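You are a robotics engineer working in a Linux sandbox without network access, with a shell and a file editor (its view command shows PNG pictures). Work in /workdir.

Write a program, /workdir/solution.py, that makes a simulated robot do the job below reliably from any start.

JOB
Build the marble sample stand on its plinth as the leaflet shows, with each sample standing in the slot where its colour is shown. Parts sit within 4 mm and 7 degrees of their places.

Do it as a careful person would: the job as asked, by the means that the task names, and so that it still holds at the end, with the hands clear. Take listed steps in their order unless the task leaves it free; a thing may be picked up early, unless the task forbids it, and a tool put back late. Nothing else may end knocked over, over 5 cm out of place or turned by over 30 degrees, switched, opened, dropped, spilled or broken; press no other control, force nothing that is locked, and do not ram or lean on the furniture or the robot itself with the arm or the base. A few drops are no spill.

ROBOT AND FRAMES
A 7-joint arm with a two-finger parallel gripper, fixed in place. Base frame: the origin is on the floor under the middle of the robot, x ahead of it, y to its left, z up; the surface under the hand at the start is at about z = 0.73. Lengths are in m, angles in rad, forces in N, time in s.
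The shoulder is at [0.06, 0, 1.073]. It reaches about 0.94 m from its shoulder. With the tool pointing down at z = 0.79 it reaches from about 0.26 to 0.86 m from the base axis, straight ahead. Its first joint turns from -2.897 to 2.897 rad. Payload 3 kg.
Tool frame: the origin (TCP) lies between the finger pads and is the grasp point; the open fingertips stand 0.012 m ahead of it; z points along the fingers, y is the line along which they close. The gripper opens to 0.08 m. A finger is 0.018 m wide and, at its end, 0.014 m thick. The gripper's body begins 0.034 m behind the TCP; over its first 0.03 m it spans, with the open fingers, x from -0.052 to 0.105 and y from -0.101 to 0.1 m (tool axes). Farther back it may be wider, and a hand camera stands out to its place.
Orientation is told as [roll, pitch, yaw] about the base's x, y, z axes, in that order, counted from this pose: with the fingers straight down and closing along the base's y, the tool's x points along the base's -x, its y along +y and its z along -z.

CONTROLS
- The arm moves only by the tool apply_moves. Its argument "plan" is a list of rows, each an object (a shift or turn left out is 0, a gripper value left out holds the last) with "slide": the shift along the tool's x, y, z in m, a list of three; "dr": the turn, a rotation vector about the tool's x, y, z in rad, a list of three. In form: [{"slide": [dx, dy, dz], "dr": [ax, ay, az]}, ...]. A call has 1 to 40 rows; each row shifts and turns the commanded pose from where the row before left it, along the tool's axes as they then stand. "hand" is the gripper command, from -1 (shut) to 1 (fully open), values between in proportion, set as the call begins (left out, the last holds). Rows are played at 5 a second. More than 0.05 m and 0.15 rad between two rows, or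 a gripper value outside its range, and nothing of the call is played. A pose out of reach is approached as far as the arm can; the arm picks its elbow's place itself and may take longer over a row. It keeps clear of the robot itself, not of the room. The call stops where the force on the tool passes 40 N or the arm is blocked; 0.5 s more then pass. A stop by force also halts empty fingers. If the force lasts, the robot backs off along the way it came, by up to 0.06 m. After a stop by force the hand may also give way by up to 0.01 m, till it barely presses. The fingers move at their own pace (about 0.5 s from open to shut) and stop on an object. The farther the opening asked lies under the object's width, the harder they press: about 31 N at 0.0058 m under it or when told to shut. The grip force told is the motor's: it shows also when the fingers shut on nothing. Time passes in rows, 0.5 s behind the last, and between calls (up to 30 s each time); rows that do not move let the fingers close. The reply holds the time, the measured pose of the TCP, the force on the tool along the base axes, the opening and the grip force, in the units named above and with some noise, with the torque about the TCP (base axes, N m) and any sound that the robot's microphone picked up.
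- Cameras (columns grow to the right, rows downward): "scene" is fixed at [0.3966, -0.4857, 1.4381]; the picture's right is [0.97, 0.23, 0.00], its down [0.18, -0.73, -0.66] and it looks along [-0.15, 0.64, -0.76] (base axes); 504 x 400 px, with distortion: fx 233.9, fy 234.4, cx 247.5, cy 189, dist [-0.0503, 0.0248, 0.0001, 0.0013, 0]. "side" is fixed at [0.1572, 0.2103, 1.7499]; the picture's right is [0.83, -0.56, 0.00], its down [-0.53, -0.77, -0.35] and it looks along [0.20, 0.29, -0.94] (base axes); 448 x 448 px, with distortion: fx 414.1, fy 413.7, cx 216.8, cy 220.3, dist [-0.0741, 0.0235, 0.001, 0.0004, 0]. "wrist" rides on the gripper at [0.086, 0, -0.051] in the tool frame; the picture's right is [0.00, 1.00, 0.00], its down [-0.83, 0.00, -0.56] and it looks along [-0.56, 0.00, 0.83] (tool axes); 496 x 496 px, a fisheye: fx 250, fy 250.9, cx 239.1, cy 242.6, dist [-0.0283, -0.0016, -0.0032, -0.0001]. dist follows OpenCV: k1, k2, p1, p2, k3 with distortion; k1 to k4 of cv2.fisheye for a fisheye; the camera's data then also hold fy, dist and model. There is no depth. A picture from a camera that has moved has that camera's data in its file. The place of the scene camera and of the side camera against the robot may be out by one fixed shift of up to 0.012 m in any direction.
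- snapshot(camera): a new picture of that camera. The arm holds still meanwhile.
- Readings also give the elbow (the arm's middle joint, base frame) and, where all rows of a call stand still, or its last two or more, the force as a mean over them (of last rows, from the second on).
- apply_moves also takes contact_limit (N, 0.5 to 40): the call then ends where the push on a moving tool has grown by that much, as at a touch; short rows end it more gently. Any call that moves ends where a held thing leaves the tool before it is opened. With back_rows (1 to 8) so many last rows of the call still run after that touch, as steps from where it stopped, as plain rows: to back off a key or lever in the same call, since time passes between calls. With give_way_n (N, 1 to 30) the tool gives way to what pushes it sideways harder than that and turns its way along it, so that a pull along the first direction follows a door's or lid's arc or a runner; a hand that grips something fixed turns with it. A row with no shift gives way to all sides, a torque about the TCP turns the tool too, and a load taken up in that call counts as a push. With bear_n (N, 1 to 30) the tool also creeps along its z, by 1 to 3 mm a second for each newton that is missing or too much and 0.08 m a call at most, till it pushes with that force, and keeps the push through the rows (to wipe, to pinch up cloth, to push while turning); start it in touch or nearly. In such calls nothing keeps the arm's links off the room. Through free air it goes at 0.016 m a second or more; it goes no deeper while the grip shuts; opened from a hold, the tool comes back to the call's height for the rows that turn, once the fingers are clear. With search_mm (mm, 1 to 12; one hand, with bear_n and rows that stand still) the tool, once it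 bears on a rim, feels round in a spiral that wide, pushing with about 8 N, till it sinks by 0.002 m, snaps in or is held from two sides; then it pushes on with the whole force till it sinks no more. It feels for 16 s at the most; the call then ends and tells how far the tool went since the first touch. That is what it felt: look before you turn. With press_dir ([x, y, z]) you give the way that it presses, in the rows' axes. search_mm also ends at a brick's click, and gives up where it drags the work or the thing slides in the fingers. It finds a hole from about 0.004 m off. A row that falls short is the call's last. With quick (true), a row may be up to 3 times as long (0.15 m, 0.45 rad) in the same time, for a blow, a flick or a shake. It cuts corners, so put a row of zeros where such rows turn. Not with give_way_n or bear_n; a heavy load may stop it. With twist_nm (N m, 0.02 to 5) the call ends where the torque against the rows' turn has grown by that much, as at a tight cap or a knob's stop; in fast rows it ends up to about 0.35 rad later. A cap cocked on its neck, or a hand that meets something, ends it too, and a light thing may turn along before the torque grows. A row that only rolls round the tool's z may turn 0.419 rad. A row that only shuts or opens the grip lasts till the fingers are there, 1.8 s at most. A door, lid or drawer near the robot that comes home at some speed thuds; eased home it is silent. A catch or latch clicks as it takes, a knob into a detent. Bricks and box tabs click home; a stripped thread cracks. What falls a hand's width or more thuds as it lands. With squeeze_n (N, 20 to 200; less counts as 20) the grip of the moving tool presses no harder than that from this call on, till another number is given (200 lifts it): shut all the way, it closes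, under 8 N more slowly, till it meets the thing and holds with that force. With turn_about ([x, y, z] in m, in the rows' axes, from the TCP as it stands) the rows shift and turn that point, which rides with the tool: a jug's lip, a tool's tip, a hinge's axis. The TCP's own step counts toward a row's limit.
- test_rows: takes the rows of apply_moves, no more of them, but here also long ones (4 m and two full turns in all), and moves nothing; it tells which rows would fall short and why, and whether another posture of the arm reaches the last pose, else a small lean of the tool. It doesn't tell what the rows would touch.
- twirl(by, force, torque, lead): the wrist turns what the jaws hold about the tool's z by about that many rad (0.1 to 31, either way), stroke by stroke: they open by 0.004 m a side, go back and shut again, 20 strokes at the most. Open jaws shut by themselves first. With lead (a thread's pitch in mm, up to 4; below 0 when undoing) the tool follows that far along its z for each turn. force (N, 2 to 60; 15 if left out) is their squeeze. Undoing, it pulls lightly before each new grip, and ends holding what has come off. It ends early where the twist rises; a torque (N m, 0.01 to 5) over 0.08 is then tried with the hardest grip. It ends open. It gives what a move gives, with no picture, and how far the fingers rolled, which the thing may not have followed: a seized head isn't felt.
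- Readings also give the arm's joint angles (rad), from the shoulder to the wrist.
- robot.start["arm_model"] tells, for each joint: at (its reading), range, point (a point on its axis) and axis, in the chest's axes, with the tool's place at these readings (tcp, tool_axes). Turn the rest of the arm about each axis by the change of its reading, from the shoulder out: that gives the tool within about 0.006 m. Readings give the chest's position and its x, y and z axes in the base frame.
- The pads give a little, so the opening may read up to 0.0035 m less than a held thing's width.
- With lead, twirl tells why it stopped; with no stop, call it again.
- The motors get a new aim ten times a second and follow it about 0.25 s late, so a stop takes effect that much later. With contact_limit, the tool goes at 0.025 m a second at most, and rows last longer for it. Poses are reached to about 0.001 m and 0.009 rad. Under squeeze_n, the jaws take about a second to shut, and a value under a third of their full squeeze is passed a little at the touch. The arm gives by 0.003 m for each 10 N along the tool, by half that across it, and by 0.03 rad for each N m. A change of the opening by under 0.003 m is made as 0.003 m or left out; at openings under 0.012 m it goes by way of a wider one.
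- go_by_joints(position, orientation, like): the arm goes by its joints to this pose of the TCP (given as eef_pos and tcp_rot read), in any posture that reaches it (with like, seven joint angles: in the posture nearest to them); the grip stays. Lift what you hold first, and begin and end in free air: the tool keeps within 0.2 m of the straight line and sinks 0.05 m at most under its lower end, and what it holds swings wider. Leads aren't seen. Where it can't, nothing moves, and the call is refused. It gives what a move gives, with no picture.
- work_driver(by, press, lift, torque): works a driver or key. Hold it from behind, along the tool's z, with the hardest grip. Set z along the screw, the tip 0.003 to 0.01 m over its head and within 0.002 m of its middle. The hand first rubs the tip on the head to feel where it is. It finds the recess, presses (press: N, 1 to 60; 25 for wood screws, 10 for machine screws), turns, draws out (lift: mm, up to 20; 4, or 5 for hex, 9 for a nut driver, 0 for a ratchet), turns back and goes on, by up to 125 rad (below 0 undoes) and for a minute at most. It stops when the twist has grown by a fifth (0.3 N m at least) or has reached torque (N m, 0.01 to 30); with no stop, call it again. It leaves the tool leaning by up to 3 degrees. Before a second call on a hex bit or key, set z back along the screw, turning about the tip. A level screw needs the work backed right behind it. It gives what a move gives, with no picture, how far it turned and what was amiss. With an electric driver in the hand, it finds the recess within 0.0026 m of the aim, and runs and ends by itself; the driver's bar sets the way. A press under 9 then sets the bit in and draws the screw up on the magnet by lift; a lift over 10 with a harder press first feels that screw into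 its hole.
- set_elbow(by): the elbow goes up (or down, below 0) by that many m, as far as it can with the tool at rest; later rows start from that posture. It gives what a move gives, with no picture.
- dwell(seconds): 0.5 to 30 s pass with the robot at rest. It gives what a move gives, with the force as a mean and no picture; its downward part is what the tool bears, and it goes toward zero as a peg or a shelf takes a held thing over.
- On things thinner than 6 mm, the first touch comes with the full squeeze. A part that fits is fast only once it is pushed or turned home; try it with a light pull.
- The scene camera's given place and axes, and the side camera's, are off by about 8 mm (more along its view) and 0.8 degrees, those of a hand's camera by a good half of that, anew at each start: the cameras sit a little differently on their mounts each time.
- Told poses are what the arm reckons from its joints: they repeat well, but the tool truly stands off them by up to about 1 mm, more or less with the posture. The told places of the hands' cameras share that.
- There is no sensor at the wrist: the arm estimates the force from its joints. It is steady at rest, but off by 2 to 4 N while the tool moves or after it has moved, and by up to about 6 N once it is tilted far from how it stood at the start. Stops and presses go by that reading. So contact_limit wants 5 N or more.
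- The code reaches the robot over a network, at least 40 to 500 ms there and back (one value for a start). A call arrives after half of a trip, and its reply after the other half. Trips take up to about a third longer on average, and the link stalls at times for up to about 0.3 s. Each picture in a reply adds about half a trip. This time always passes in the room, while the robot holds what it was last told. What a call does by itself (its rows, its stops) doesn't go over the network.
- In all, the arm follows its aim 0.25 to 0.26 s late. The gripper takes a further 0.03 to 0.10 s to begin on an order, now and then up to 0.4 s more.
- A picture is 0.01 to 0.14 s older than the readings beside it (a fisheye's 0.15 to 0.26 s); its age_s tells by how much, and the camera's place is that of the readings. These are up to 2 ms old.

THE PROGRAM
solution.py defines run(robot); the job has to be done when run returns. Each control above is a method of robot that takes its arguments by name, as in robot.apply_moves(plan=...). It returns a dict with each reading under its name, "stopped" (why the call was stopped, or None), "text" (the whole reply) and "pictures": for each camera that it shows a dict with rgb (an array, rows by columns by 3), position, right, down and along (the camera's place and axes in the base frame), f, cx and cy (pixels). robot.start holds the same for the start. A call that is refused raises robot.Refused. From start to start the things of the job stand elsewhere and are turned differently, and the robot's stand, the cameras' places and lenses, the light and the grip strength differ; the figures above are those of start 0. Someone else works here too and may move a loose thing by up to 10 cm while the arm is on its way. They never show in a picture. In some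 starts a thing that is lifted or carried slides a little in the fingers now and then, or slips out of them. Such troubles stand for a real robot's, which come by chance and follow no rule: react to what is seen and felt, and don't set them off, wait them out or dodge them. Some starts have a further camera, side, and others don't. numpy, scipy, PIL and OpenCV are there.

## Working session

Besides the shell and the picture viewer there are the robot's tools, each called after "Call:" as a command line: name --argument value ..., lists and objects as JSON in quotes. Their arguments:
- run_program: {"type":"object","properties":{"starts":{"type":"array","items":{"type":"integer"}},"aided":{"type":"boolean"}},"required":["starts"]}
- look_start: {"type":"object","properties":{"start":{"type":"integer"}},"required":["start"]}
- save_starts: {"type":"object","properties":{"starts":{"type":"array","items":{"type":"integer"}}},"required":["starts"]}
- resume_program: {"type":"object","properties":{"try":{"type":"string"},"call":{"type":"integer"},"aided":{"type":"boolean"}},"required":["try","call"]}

Start 0 reads:
time: 0.0
eef_pos: [0.2033, 0.3475, 1.0627]
tcp_rot: [0.0, -0.001, 0.0]
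ft_force: [0.0, 0.0, 0.0]
wrist_torque: [0.0, 0.0, 0.0]
grip_width: 0.08
finger_force: 0.2
joint angles: [1.159, -0.524, 0.021, 2.613, 0.012, 1.054, 1.169]
elbow: [0.0239, -0.0789, 1.388]
chest position: [-0.0001, -0.0001, 1.0729]
chest axes: [[1.0, 0.0, 0.0], [0.0, 1.0, 0.0], [0.0, 0.0, 1.0]]
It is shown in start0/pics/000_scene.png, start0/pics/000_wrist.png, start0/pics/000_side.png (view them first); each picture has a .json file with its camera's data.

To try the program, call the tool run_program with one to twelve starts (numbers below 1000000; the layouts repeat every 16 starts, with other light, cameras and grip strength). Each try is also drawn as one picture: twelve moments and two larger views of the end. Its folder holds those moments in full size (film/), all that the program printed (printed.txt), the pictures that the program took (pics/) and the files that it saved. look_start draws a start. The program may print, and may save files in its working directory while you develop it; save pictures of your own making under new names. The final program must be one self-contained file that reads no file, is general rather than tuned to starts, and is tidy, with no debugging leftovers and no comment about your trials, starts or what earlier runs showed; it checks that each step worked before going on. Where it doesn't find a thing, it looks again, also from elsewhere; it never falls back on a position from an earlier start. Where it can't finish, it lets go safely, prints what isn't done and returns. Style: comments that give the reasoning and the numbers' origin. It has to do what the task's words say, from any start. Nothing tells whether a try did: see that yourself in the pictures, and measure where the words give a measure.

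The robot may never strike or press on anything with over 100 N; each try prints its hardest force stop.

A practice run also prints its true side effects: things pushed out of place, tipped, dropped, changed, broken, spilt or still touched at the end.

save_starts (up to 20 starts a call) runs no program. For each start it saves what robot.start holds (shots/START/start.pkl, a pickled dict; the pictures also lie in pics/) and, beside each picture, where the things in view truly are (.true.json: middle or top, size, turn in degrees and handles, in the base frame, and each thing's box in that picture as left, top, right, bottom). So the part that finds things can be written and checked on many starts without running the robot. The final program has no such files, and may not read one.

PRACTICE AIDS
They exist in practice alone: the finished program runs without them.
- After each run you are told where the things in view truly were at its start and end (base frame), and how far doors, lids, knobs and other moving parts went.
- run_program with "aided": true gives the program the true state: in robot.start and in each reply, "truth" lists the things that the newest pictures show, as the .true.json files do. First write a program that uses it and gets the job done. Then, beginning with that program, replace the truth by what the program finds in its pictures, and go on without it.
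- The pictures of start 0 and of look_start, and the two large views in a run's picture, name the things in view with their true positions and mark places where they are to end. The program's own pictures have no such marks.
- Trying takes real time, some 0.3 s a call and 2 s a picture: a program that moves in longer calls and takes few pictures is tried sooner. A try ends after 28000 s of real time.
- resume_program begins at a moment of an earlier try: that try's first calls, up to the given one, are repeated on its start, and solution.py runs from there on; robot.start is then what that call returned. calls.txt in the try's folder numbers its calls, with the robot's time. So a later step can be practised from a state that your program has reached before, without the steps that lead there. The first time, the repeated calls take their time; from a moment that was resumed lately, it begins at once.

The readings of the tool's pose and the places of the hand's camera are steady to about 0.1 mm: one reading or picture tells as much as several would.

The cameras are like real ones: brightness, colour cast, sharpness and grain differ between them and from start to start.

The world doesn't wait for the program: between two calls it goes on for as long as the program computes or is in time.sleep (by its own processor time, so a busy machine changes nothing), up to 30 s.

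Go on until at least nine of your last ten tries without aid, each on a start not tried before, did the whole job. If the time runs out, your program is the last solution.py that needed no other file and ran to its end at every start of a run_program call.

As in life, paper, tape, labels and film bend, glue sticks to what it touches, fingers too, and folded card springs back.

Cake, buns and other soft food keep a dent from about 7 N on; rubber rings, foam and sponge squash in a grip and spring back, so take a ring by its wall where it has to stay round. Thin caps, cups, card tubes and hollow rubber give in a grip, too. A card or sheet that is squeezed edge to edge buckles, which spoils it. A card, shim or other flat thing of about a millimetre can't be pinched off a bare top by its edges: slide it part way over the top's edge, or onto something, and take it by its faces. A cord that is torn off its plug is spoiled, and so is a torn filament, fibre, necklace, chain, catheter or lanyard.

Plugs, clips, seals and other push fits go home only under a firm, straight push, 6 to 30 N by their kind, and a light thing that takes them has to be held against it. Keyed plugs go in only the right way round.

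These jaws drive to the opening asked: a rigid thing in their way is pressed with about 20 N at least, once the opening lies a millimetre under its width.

```bash
cd /workdir; ls -laR . | head -50; cat start0/pics/*.json; nproc; free -g; python3 -V; python3 -c "import numpy, scipy, cv2, PIL; print(numpy.__version__, scipy.__version__, cv2.__version__, PIL.__version__)"
```

```text
.:
total 16
drwxr-xr-x  4 agent agent 4096 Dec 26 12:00 .
drwxr-xr-x 22 root  root  4096 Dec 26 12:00 ..
drwxr-xr-x  2 agent agent 4096 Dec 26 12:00 pics
drwxr-xr-x  3 agent agent 4096 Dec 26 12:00 start0

./pics:
total 8
drwxr-xr-x 2 agent agent 4096 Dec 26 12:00 .
drwxr-xr-x 4 agent agent 4096 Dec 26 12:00 ..

./start0:
total 12
drwxr-xr-x 3 agent agent 4096 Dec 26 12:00 .
drwxr-xr-x 4 agent agent 4096 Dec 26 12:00 ..
drwxr-xr-x 2 agent agent 4096 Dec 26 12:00 pics

./start0/pics:
total 1012
drwxr-xr-x 2 agent agent   4096 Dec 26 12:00 .
drwxr-xr-x 3 agent agent   4096 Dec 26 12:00 ..
-rw-r--r-- 1 agent agent    273 Jan  1  1970 000_scene.json
-rw-r--r-- 1 agent agent 322470 Jan  1  1970 000_scene.png
-rw-r--r-- 1 agent agent    273 Jan  1  1970 000_side.json
-rw-r--r-- 1 agent agent 329711 Jan  1  1970 000_side.png
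-rw-r--r-- 1 agent agent    274 Jan  1  1970 000_wrist.json
-rw-r--r-- 1 agent agent 358406 Jan  1  1970 000_wrist.png
{"position": [0.3966, -0.4857, 1.4381], "right": [0.972, 0.2349, 0.0], "down": [0.1774, -0.734, -0.6555], "along": [-0.154, 0.6372, -0.7552], "f": 233.9, "cx": 247.5, "cy": 189.0, "fy": 234.4, "dist": [-0.0503, 0.0248, 0.0001, 0.0013, 0], "model": "radial", "age_s": 0.048}{"position": [0.1572, 0.2103, 1.7499], "right": [0.8274, -0.5616, 0.0], "down": [-0.5255, -0.7742, -0.3529], "along": [0.1982, 0.292, -0.9357], "f": 414.1, "cx": 216.8, "cy": 220.3, "fy": 413.7, "dist": [-0.0741, 0.0235, 0.001, 0.0004, 0], "model": "radial", "age_s": 0.04}{"position": [0.1162, 0.3479, 1.1143], "right": [0.0008, 1.0, 0.0002], "down": [0.8267, -0.0008, 0.5625], "along": [0.5625, -0.0003, -0.8267], "f": 250.0, "cx": 239.1, "cy": 242.6, "fy": 250.9, "dist": [-0.0283, -0.0016, -0.0032, -0.0001], "model": "fisheye", "age_s": 0.22}2
               total        used        free      shared  buff/cache   available
Mem:               3           0           3           0           0           3
Swap:              0           0           0
Python 3.13.15
2.3.5 1.16.1 4.12.0 12.3.0
```

View /workdir/start0/pics/000_scene.png

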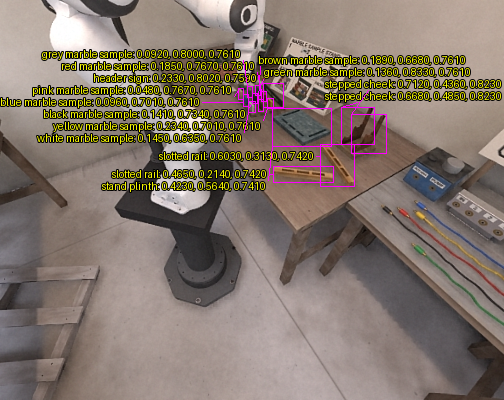

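View /workdir/start0/pics/000_wrist.png

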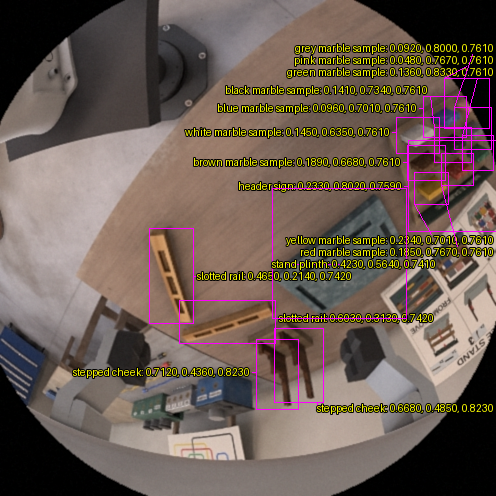

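View /workdir/start0/pics/000_side.png

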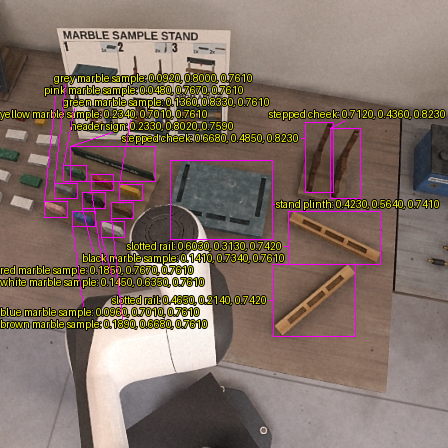

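Call:
save_starts --starts '[0,1,2,3,4,5,6,7,8,9,10,11,12,13,14,15]'

```text
shots/0: start.pkl, pics/000_scene.true.json, pics/000_wrist.true.json, pics/000_side.true.json
shots/1: start.pkl, pics/000_scene.true.json, pics/000_wrist.true.json, pics/000_side.true.json
shots/2: start.pkl, pics/000_scene.true.json, pics/000_wrist.true.json, pics/000_side.true.json
shots/3: start.pkl, pics/000_scene.true.json, pics/000_wrist.true.json, pics/000_side.true.json
shots/4: start.pkl, pics/000_scene.true.json, pics/000_wrist.true.json, pics/000_side.true.json
shots/5: start.pkl, pics/000_scene.true.json, pics/000_wrist.true.json, pics/000_side.true.json
shots/6: start.pkl, pics/000_scene.true.json, pics/000_wrist.true.json, pics/000_side.true.json
shots/7: start.pkl, pics/000_scene.true.json, pics/000_wrist.true.json, pics/000_side.true.json
shots/8: start.pkl, pics/000_scene.true.json, pics/000_wrist.true.json, pics/000_side.true.json
shots/9: start.pkl, pics/000_scene.true.json, pics/000_wrist.true.json, pics/000_side.true.json
shots/10: start.pkl, pics/000_scene.true.json, pics/000_wrist.true.json, pics/000_side.true.json
shots/11: start.pkl, pics/000_scene.true.json, pics/000_wrist.true.json, pics/000_side.true.json
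shots/12: start.pkl, pics/000_scene.true.json, pics/000_wrist.true.json, pics/000_side.true.json
shots/13: start.pkl, pics/000_scene.true.json, pics/000_wrist.true.json, pics/000_side.true.json
shots/14: start.pkl, pics/000_scene.true.json, pics/000_wrist.true.json, pics/000_side.true.json
shots/15: start.pkl, pics/000_scene.true.json, pics/000_wrist.true.json, pics/000_side.true.json
```

```bash
cd /workdir; ls -R shots/0; cat shots/0/pics/000_side.true.json; echo; python3 -c "
import pickle
s=pickle.load(open('shots/0/start.pkl','rb'))
for k,v in s.items():
    if k=='pictures':
        for c,p in v.items():
            print(c,{a:(b.shape if a=='rgb' else b) for a,b in p.items()})
    else: print(k,':',v)
"
```

```text
shots/0:
pics
start.pkl

shots/0/pics:
000_scene.json
000_scene.png
000_scene.true.json
000_side.json
000_side.png
000_side.true.json
000_wrist.json
000_wrist.png
000_wrist.true.json
{"time_s": 0.0, "things": [{"name": "stepped cheek", "centre": [0.668, 0.485, 0.823], "size": [0.012, 0.112, 0.174], "yaw": -49.0, "tilt": 0, "foot_top_z": [0.736, 0.91], "box": [305, 122, 333, 192]}, {"name": "stepped cheek", "centre": [0.712, 0.436, 0.823], "size": [0.012, 0.112, 0.174], "yaw": -49.0, "tilt": 0, "foot_top_z": [0.736, 0.91], "box": [330, 128, 360, 198]}, {"name": "slotted rail", "centre": [0.465, 0.214, 0.742], "size": [0.24, 0.028, 0.024], "yaw": -176.0, "tilt": 0, "foot_top_z": [0.73, 0.754], "box": [273, 264, 355, 336]}, {"name": "slotted rail", "centre": [0.603, 0.313, 0.742], "size": [0.24, 0.028, 0.024], "yaw": -61.0, "tilt": 0, "foot_top_z": [0.73, 0.754], "box": [288, 211, 380, 264]}, {"name": "header sign", "centre": [0.233, 0.802, 0.759], "size": [0.24, 0.006, 0.046], "yaw": -54.0, "tilt": 0, "foot_top_z": [0.736, 0.782], "box": [70, 146, 155,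 181]}, {"name": "black marble sample", "centre": [0.141, 0.734, 0.761], "size": [0.05, 0.012, 0.05], "yaw": -54.0, "tilt": 0, "foot_top_z": [0.736, 0.786], "box": [82, 192, 105, 208]}, {"name": "yellow marble sample", "centre": [0.234, 0.701, 0.761], "size": [0.05, 0.012, 0.05], "yaw": -54.0, "tilt": 0, "foot_top_z": [0.736, 0.786], "box": [119, 184, 142, 200]}, {"name": "green marble sample", "centre": [0.136, 0.833, 0.761], "size": [0.05, 0.012, 0.05], "yaw": -54.0, "tilt": 0, "foot_top_z": [0.736, 0.786], "box": [63, 165, 86, 181]}, {"name": "red marble sample", "centre": [0.185, 0.767, 0.761], "size": [0.05, 0.012, 0.05], "yaw": -54.0, "tilt": 0, "foot_top_z": [0.736, 0.786], "box": [91, 174, 113, 190]}, {"name": "white marble sample", "centre": [0.145, 0.635, 0.761], "size": [0.05, 0.012, 0.05], "yaw": -54.0, "tilt": 0, "foot_top_z": [0.736, 0.786], "box": [101, 221, 124, 237]}, {"name": "blue marble sample", "centre": [0.096, 0.701, 0.761], "size": [0.05, 0.012, 0.05], "yaw": -54.0, "tilt": 0, "foot_top_z": [0.736, 0.786], "box": [72, 211, 95, 226]}, {"name": "brown marble sample", "centre": [0.189, 0.668, 0.761], "size": [0.05, 0.012, 0.05], "yaw": -54.0, "tilt": 0, "foot_top_z": [0.736, 0.786], "box": [111, 202, 133, 218]}, {"name": "pink marble sample", "centre": [0.048, 0.767, 0.761], "size": [0.05, 0.012, 0.05], "yaw": -54.0, "tilt": 0, "foot_top_z": [0.736, 0.786], "box": [44, 201, 67, 217]}, {"name": "grey marble sample", "centre": [0.092, 0.8, 0.761], "size": [0.05, 0.012, 0.05], "yaw": -54.0, "tilt": 0, "foot_top_z": [0.736, 0.786], "box": [54, 183, 77, 198]}, {"name": "stand plinth", "centre": [0.423, 0.564, 0.741], "size": [0.25, 0.176, 0.022], "yaw": -45.0, "tilt": 0, "foot_top_z": [0.73, 0.752], "box": [170, 160, 272, 239]}]}
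stopped : None
text : time: 0.0
eef_pos: [0.2033, 0.3475, 1.0627]
tcp_rot: [0.0, -0.001, 0.0]
ft_force: [0.0, 0.0, 0.0]
wrist_torque: [0.0, 0.0, 0.0]
grip_width: 0.08
finger_force: 0.2
joint angles: [1.159, -0.524, 0.021, 2.613, 0.012, 1.054, 1.169]
elbow: [0.0239, -0.0789, 1.388]
chest position: [-0.0001, -0.0001, 1.0729]
chest axes: [[1.0, 0.0, 0.0], [0.0, 1.0, 0.0], [0.0, 0.0, 1.0]]
time : 0.0
eef_pos : [0.2033, 0.3475, 1.0627]
tcp_rot : [0.0, -0.001, 0.0]
ft_force : [0.0, 0.0, 0.0]
wrist_torque : [0.0, 0.0, 0.0]
grip_width : 0.08
finger_force : 0.2
joint angles : [1.159, -0.524, 0.021, 2.613, 0.012, 1.054, 1.169]
elbow : [0.0239, -0.0789, 1.388]
chest position : [-0.0001, -0.0001, 1.0729]
chest axes : [[1.0, 0.0, 0.0], [0.0, 1.0, 0.0], [0.0, 0.0, 1.0]]
scene {'position': array([ 0.3966, -0.4857,  1.4381]), 'right': array([0.972 , 0.2349, 0.    ]), 'down': array([ 0.1774, -0.734 , -0.6555]), 'along': array([-0.154 ,  0.6372, -0.7552]), 'f': 233.9, 'cx': 247.5, 'cy': 189.0, 'fy': 234.4, 'dist': array([-0.0503,  0.0248,  0.0001,  0.0013,  0.    ]), 'model': 'radial', 'age_s': 0.048, 'rgb': (400, 504, 3)}
wrist {'position': array([0.1162, 0.3479, 1.1143]), 'right': array([8.e-04, 1.e+00, 2.e-04]), 'down': array([ 8.267e-01, -8.000e-04,  5.625e-01]), 'along': array([ 5.625e-01, -3.000e-04, -8.267e-01]), 'f': 250.0, 'cx': 239.1, 'cy': 242.6, 'fy': 250.9, 'dist': array([-0.0283, -0.0016, -0.0032, -0.0001]), 'model': 'fisheye', 'age_s': 0.22, 'rgb': (496, 496, 3)}
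side {'position': array([0.1572, 0.2103, 1.7499]), 'right': array([ 0.8274, -0.5616,  0.    ]), 'down': array([-0.5255, -0.7742, -0.3529]), 'along': array([ 0.1982,  0.292 , -0.9357]), 'f': 414.1, 'cx': 216.8, 'cy': 220.3, 'fy': 413.7, 'dist': array([-0.0741,  0.0235,  0.001 ,  0.0004,  0.    ]), 'model': 'radial', 'age_s': 0.04, 'rgb': (448, 448, 3)}
arm_model : {'at': [1.15803, -0.52447, 0.02025, 2.61189, 0.01239, 1.05383, 1.16972], 'range': [[-2.86234, 2.86234], [-1.72788, 1.72788], [-2.86234, 2.86234], [0.10472, 3.03687], [-2.86234, 2.86234], [-0.57596, 3.12414], [-3.64774, 2.07694]], 'point': [[0.06, 0.0, 0.0], [0.06, 0.0, 0.0], [-0.0035, -0.1449, 0.2735], [0.0236, -0.0789, 0.3148], [0.169, 0.2664, 0.1968], [0.169, 0.2664, 0.1968], [0.2033, 0.3475, 0.0898]], 'axis': [[0.0, 0.0, 1.0], [-0.916, 0.4011, 0.0], [-0.2008, -0.4587, 0.8656], [-0.9229, 0.385, -0.0101], [0.3394, 0.8004, -0.4941], [-0.9205, 0.3907, 0.0007], [-0.0006, 0.0004, -1.0]], 'slides': [False, False, False, False, False, False, False], 'tcp': [0.2033, 0.3475, -0.0102], 'tool_axes': [[-1.0, 0.0004, 0.0006], [0.0004, 1.0, 0.0004], [-0.0006, 0.0004, -1.0]]}
```

```bash
cd /workdir; python3 -c "
import cv2, numpy as np, glob
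for c,sc in (('side',2.4),('wrist',2.2)):
    im=cv2.imread(f'shots/0/pics/000_{c}.png'); cv2.imwrite(f'/tmp/v_{c}.png',cv2.resize(im,None,fx=sc,fy=sc,interpolation=cv2.INTER_CUBIC))
for c in ('side','wrist','scene'):
    ims=[cv2.resize(cv2.imread(f'shots/{i}/pics/000_{c}.png'),(448,448)) for i in range(16)]
    cv2.imwrite(f'/tmp/m_{c}.png',np.vstack([np.hstack(ims[r*4:r*4+4]) for r in range(4)]))
"
```

```text
(no output)
```

View /tmp/v_side.png

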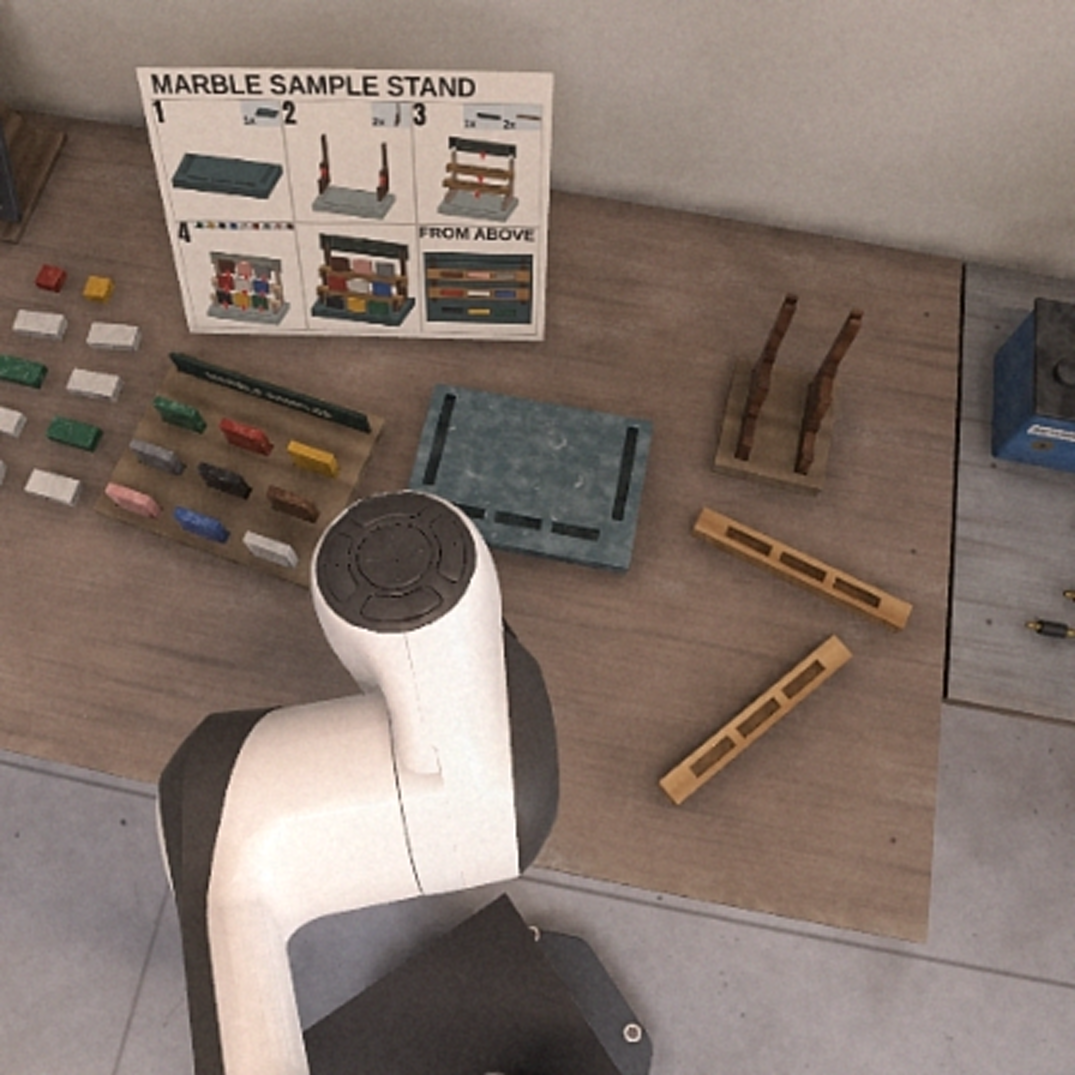

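View /tmp/v_wrist.png

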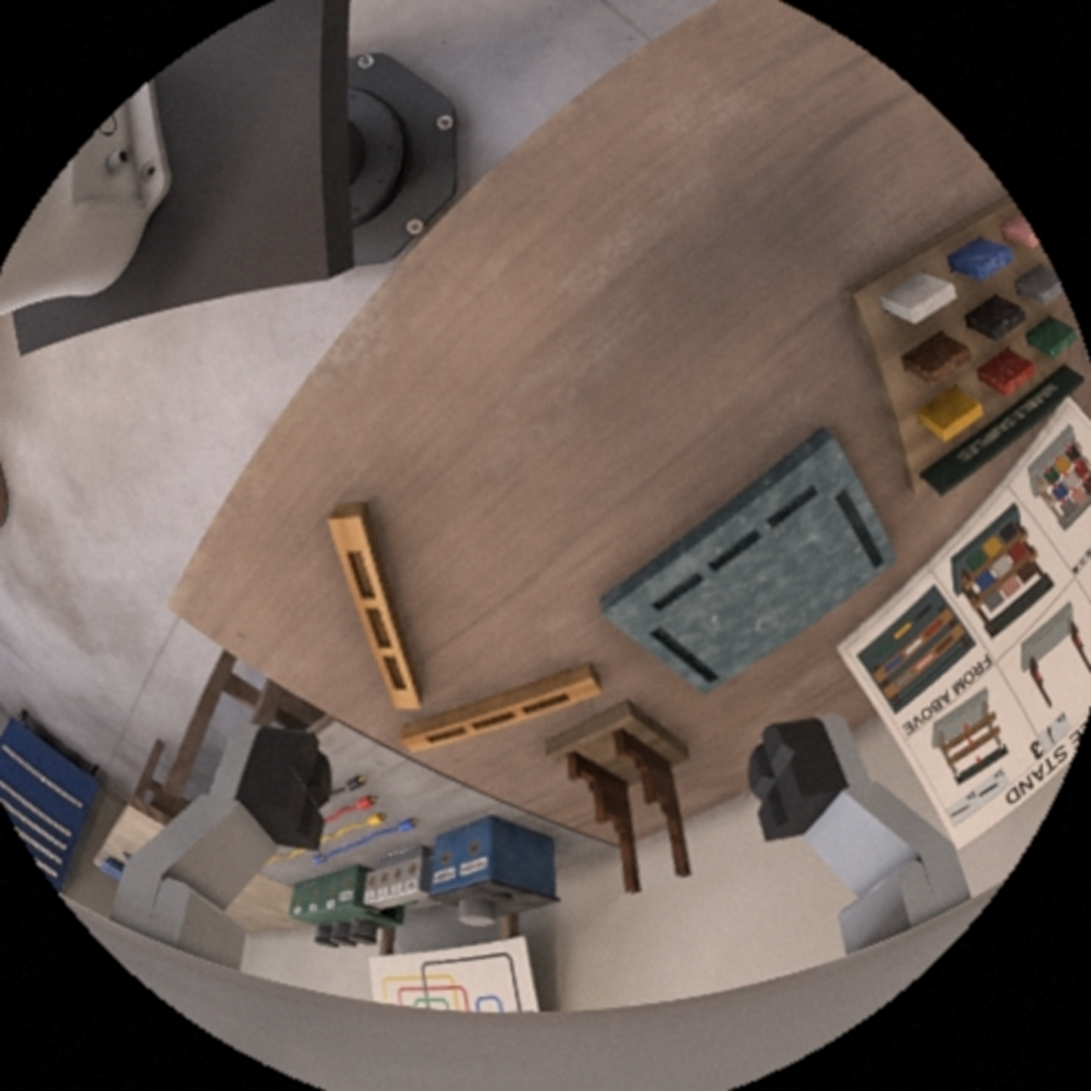

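View /tmp/m_side.png

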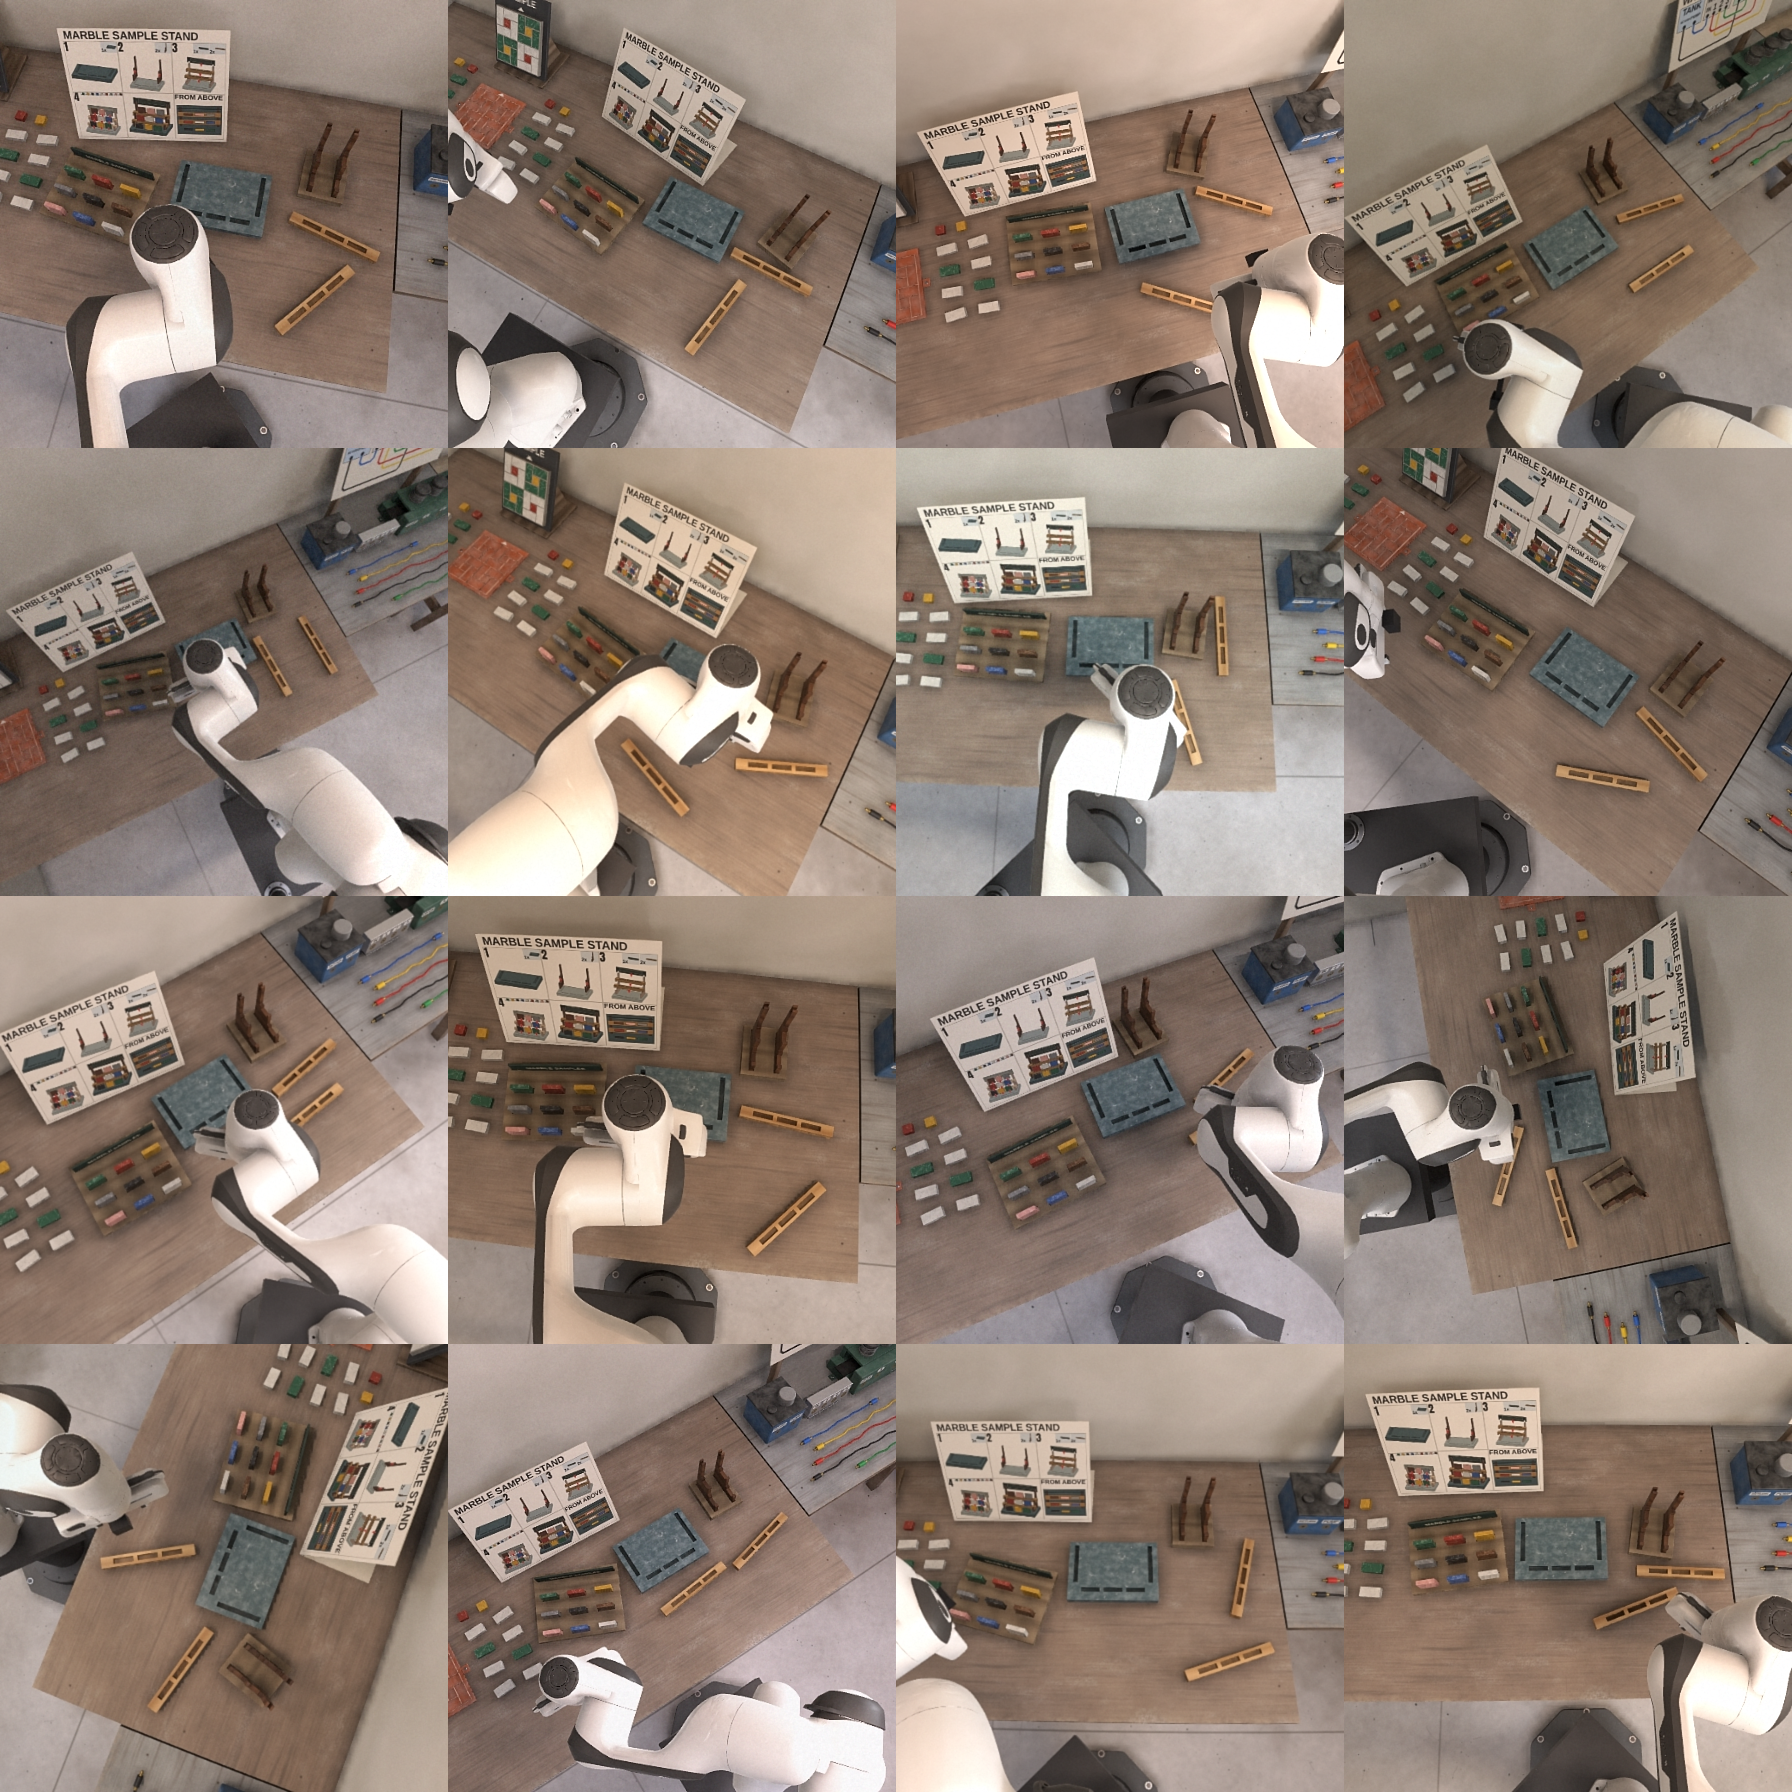

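View /tmp/m_scene.png

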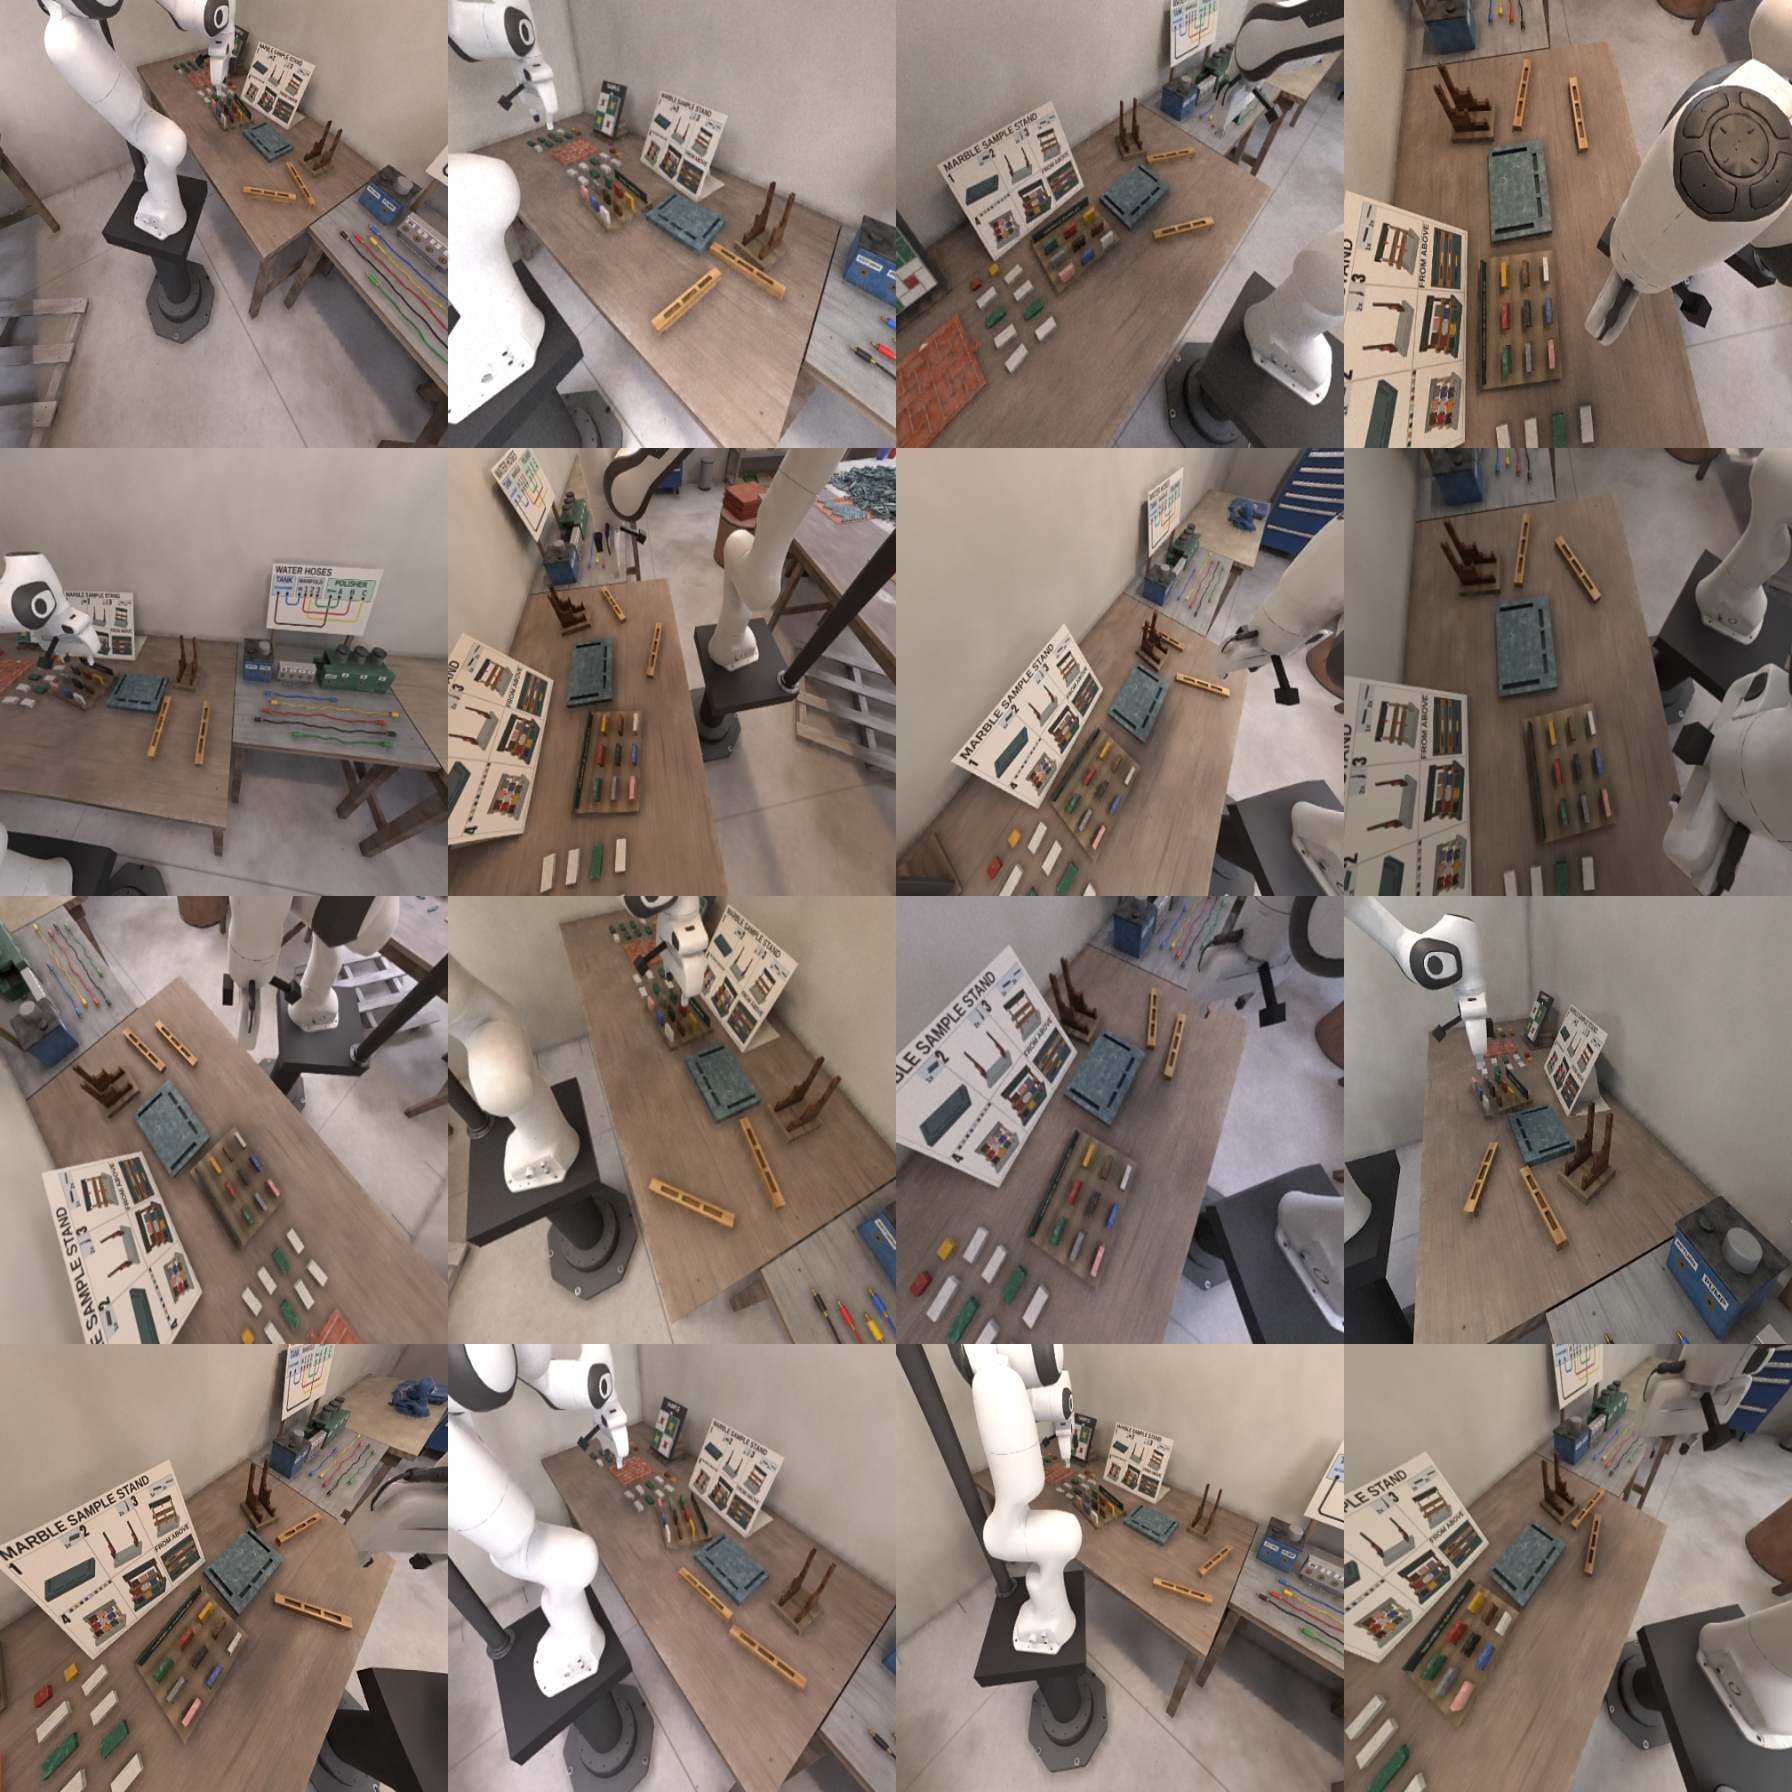

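View /tmp/m_wrist.png

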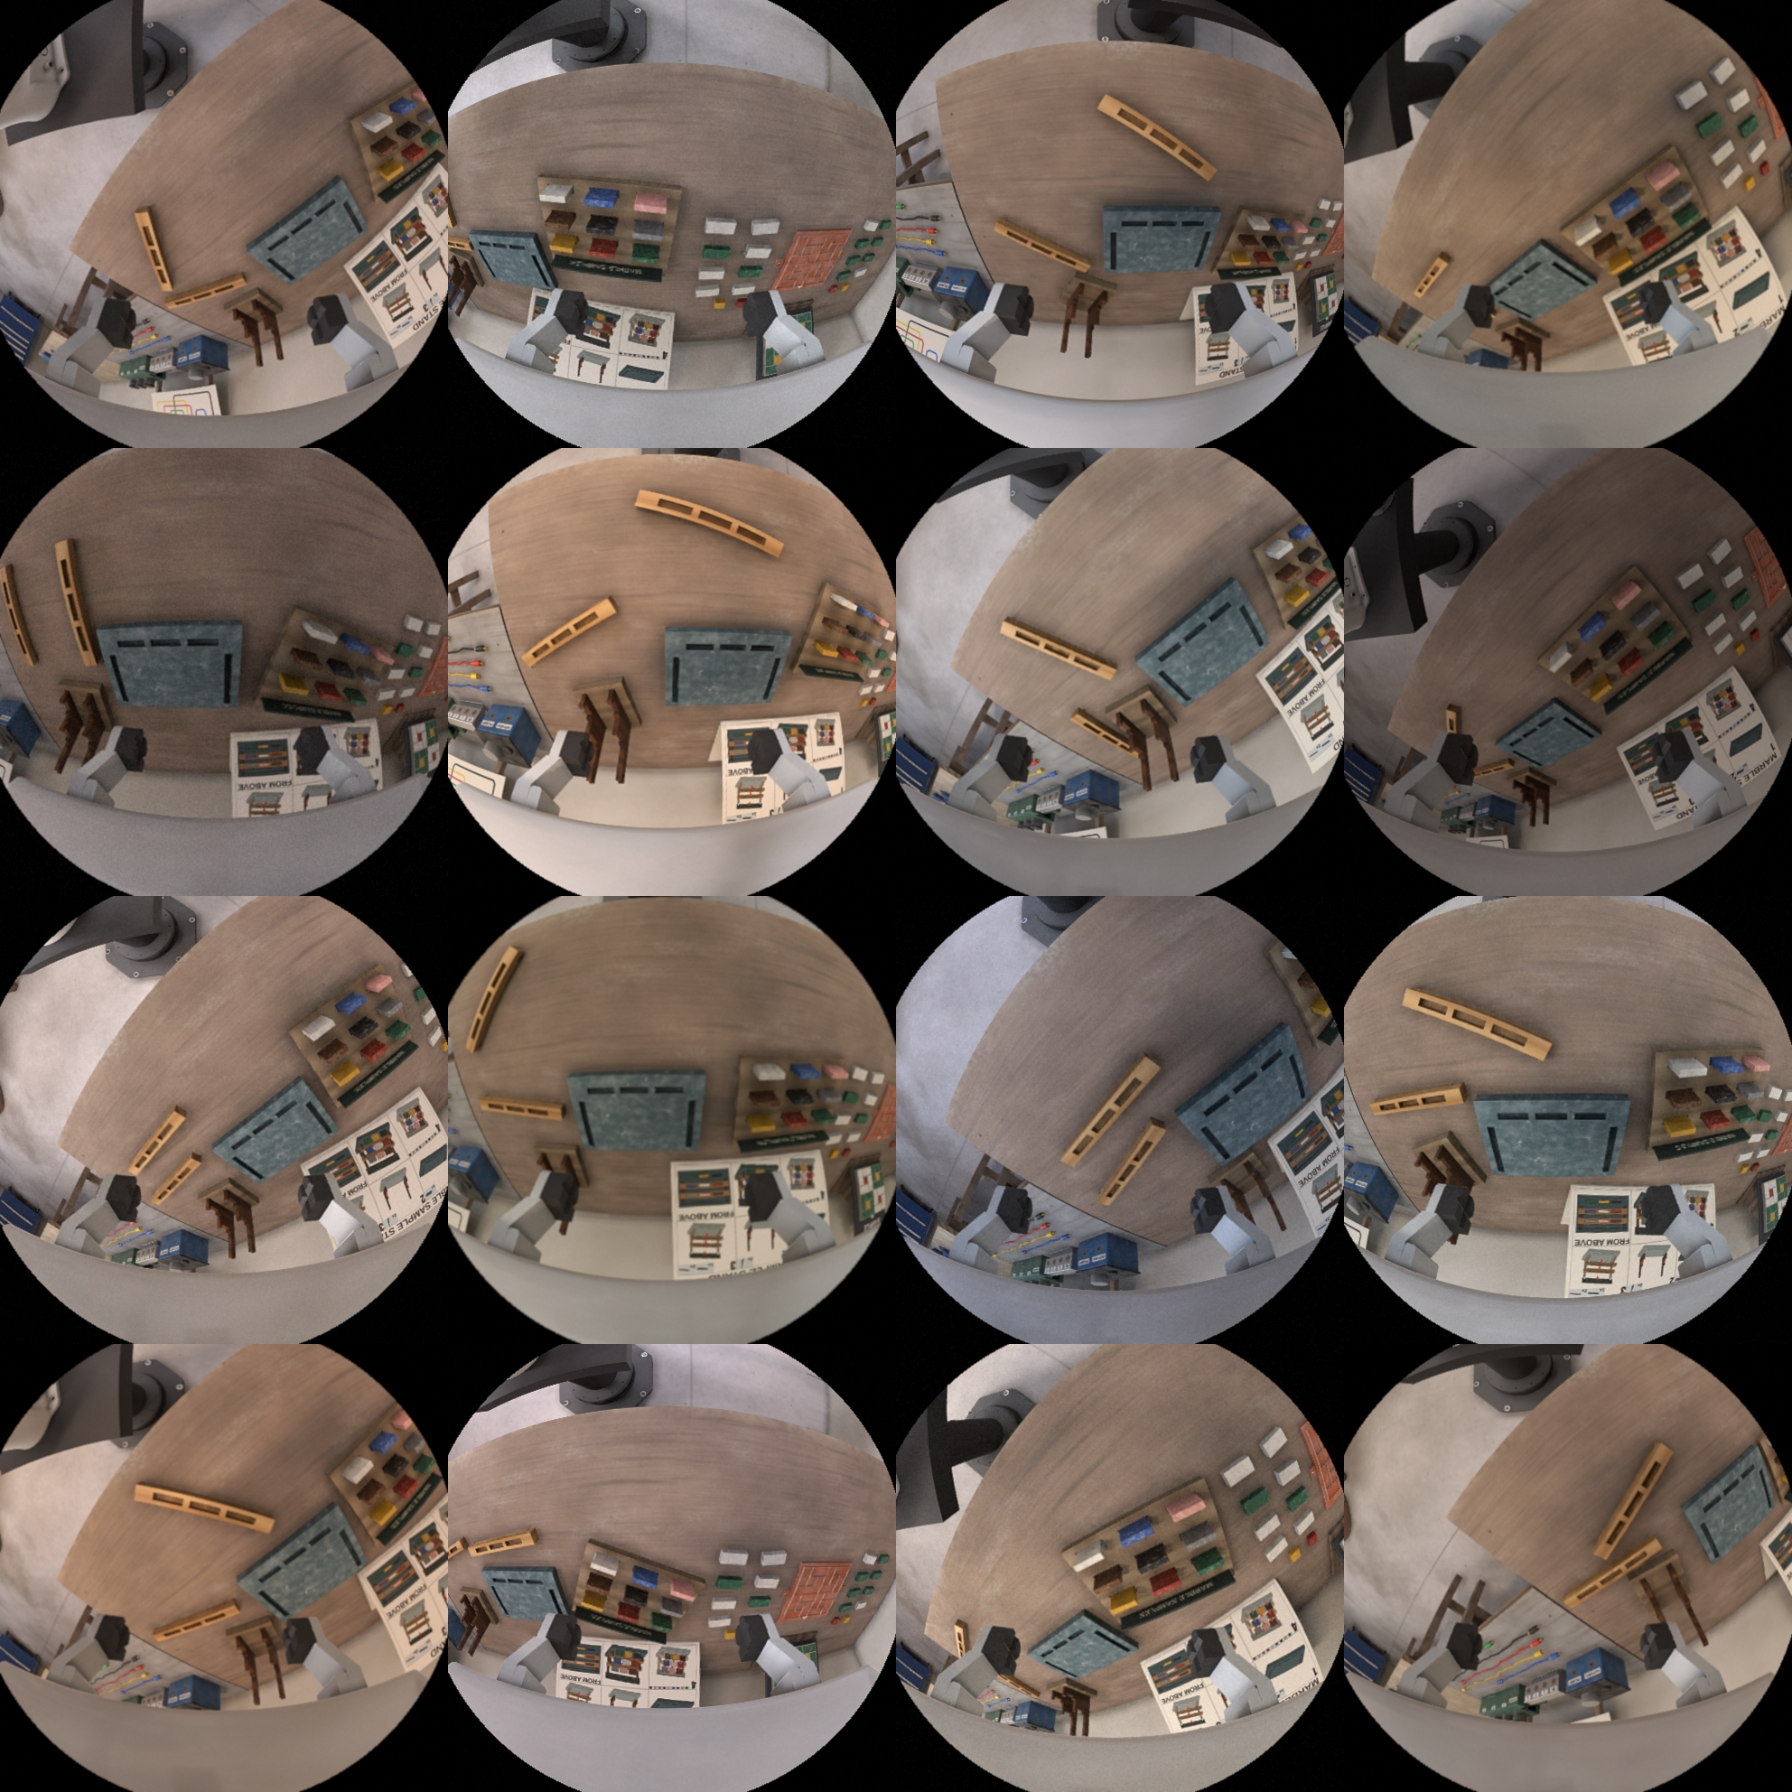

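```bash
cd /workdir; cat > truthtab.py <<'E'
import json,glob,pickle,numpy as np,sys
def things(i):
    out={}
    for c in ('side','scene','wrist'):
        try: t=json.load(open(f'shots/{i}/pics/000_{c}.true.json'))['things']
        except FileNotFoundError: continue
        for x in t: out[(x['name'],tuple(x['centre']))]=x
    return list(out.values())
if __name__=='__main__':
  for i in range(16):
    s=pickle.load(open(f'shots/{i}/start.pkl','rb'))
    T=things(i)
    P=[t for t in T if t['name']=='stand plinth'][0]
    a=np.radians(P['yaw']);R=np.array([[np.cos(a),np.sin(a)],[-np.sin(a),np.cos(a)]])
    print(i,'eef',s['eef_pos'],s['tcp_rot'],'chest',s['chest position'],'plinth',P['centre'],P['yaw'],P['size'],list(s['pictures']), 'r=%.2f'%np.hypot(*P['centre'][:2]))
    o=[]
    for t in T:
        if t is P: continue
        if t['name'].split()[0] in('stepped','slotted','header','black','pink','yellow'):
            d=R@(np.array(t['centre'][:2])-P['centre'][:2])
            o.append('%s(%.3f,%.3f,z%.3f|%d|r%.2f)'%(t['name'][:4],d[0],d[1],t['centre'][2],(t['yaw']-P['yaw']+180)%360-180,np.hypot(t['centre'][0]-.06,t['centre'][1])))
    print('    ',' '.join(o))
E
python3 truthtab.py
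```

```text
0 eef [0.2033, 0.3475, 1.0627] [0.0, -0.001, 0.0] chest [-0.0001, -0.0001, 1.0729] plinth [0.423, 0.564, 0.741] -45.0 [0.25, 0.176, 0.022] ['scene', 'wrist', 'side'] r=0.70
     step(0.229,0.117,z0.823|-4|r0.78) step(0.295,0.114,z0.823|-4|r0.78) slot(0.277,-0.218,z0.742|-131|r0.46) slot(0.305,-0.050,z0.742|-16|r0.63) head(-0.303,0.034,z0.759|-9|r0.82) blac(-0.320,-0.079,z0.761|-9|r0.74) yell(-0.231,-0.037,z0.761|-9|r0.72) pink(-0.409,-0.122,z0.761|-9|r0.77)Traceback (most recent call last):
  File "/workdir/truthtab.py", line 13, in <module>
    P=[t for t in T if t['name']=='stand plinth'][0]
      ~~~~~~~~~~~~~~~~~~~~~~~~~~~~~~~~~~~~~~~~~~~^^^
IndexError: list index out of range
```

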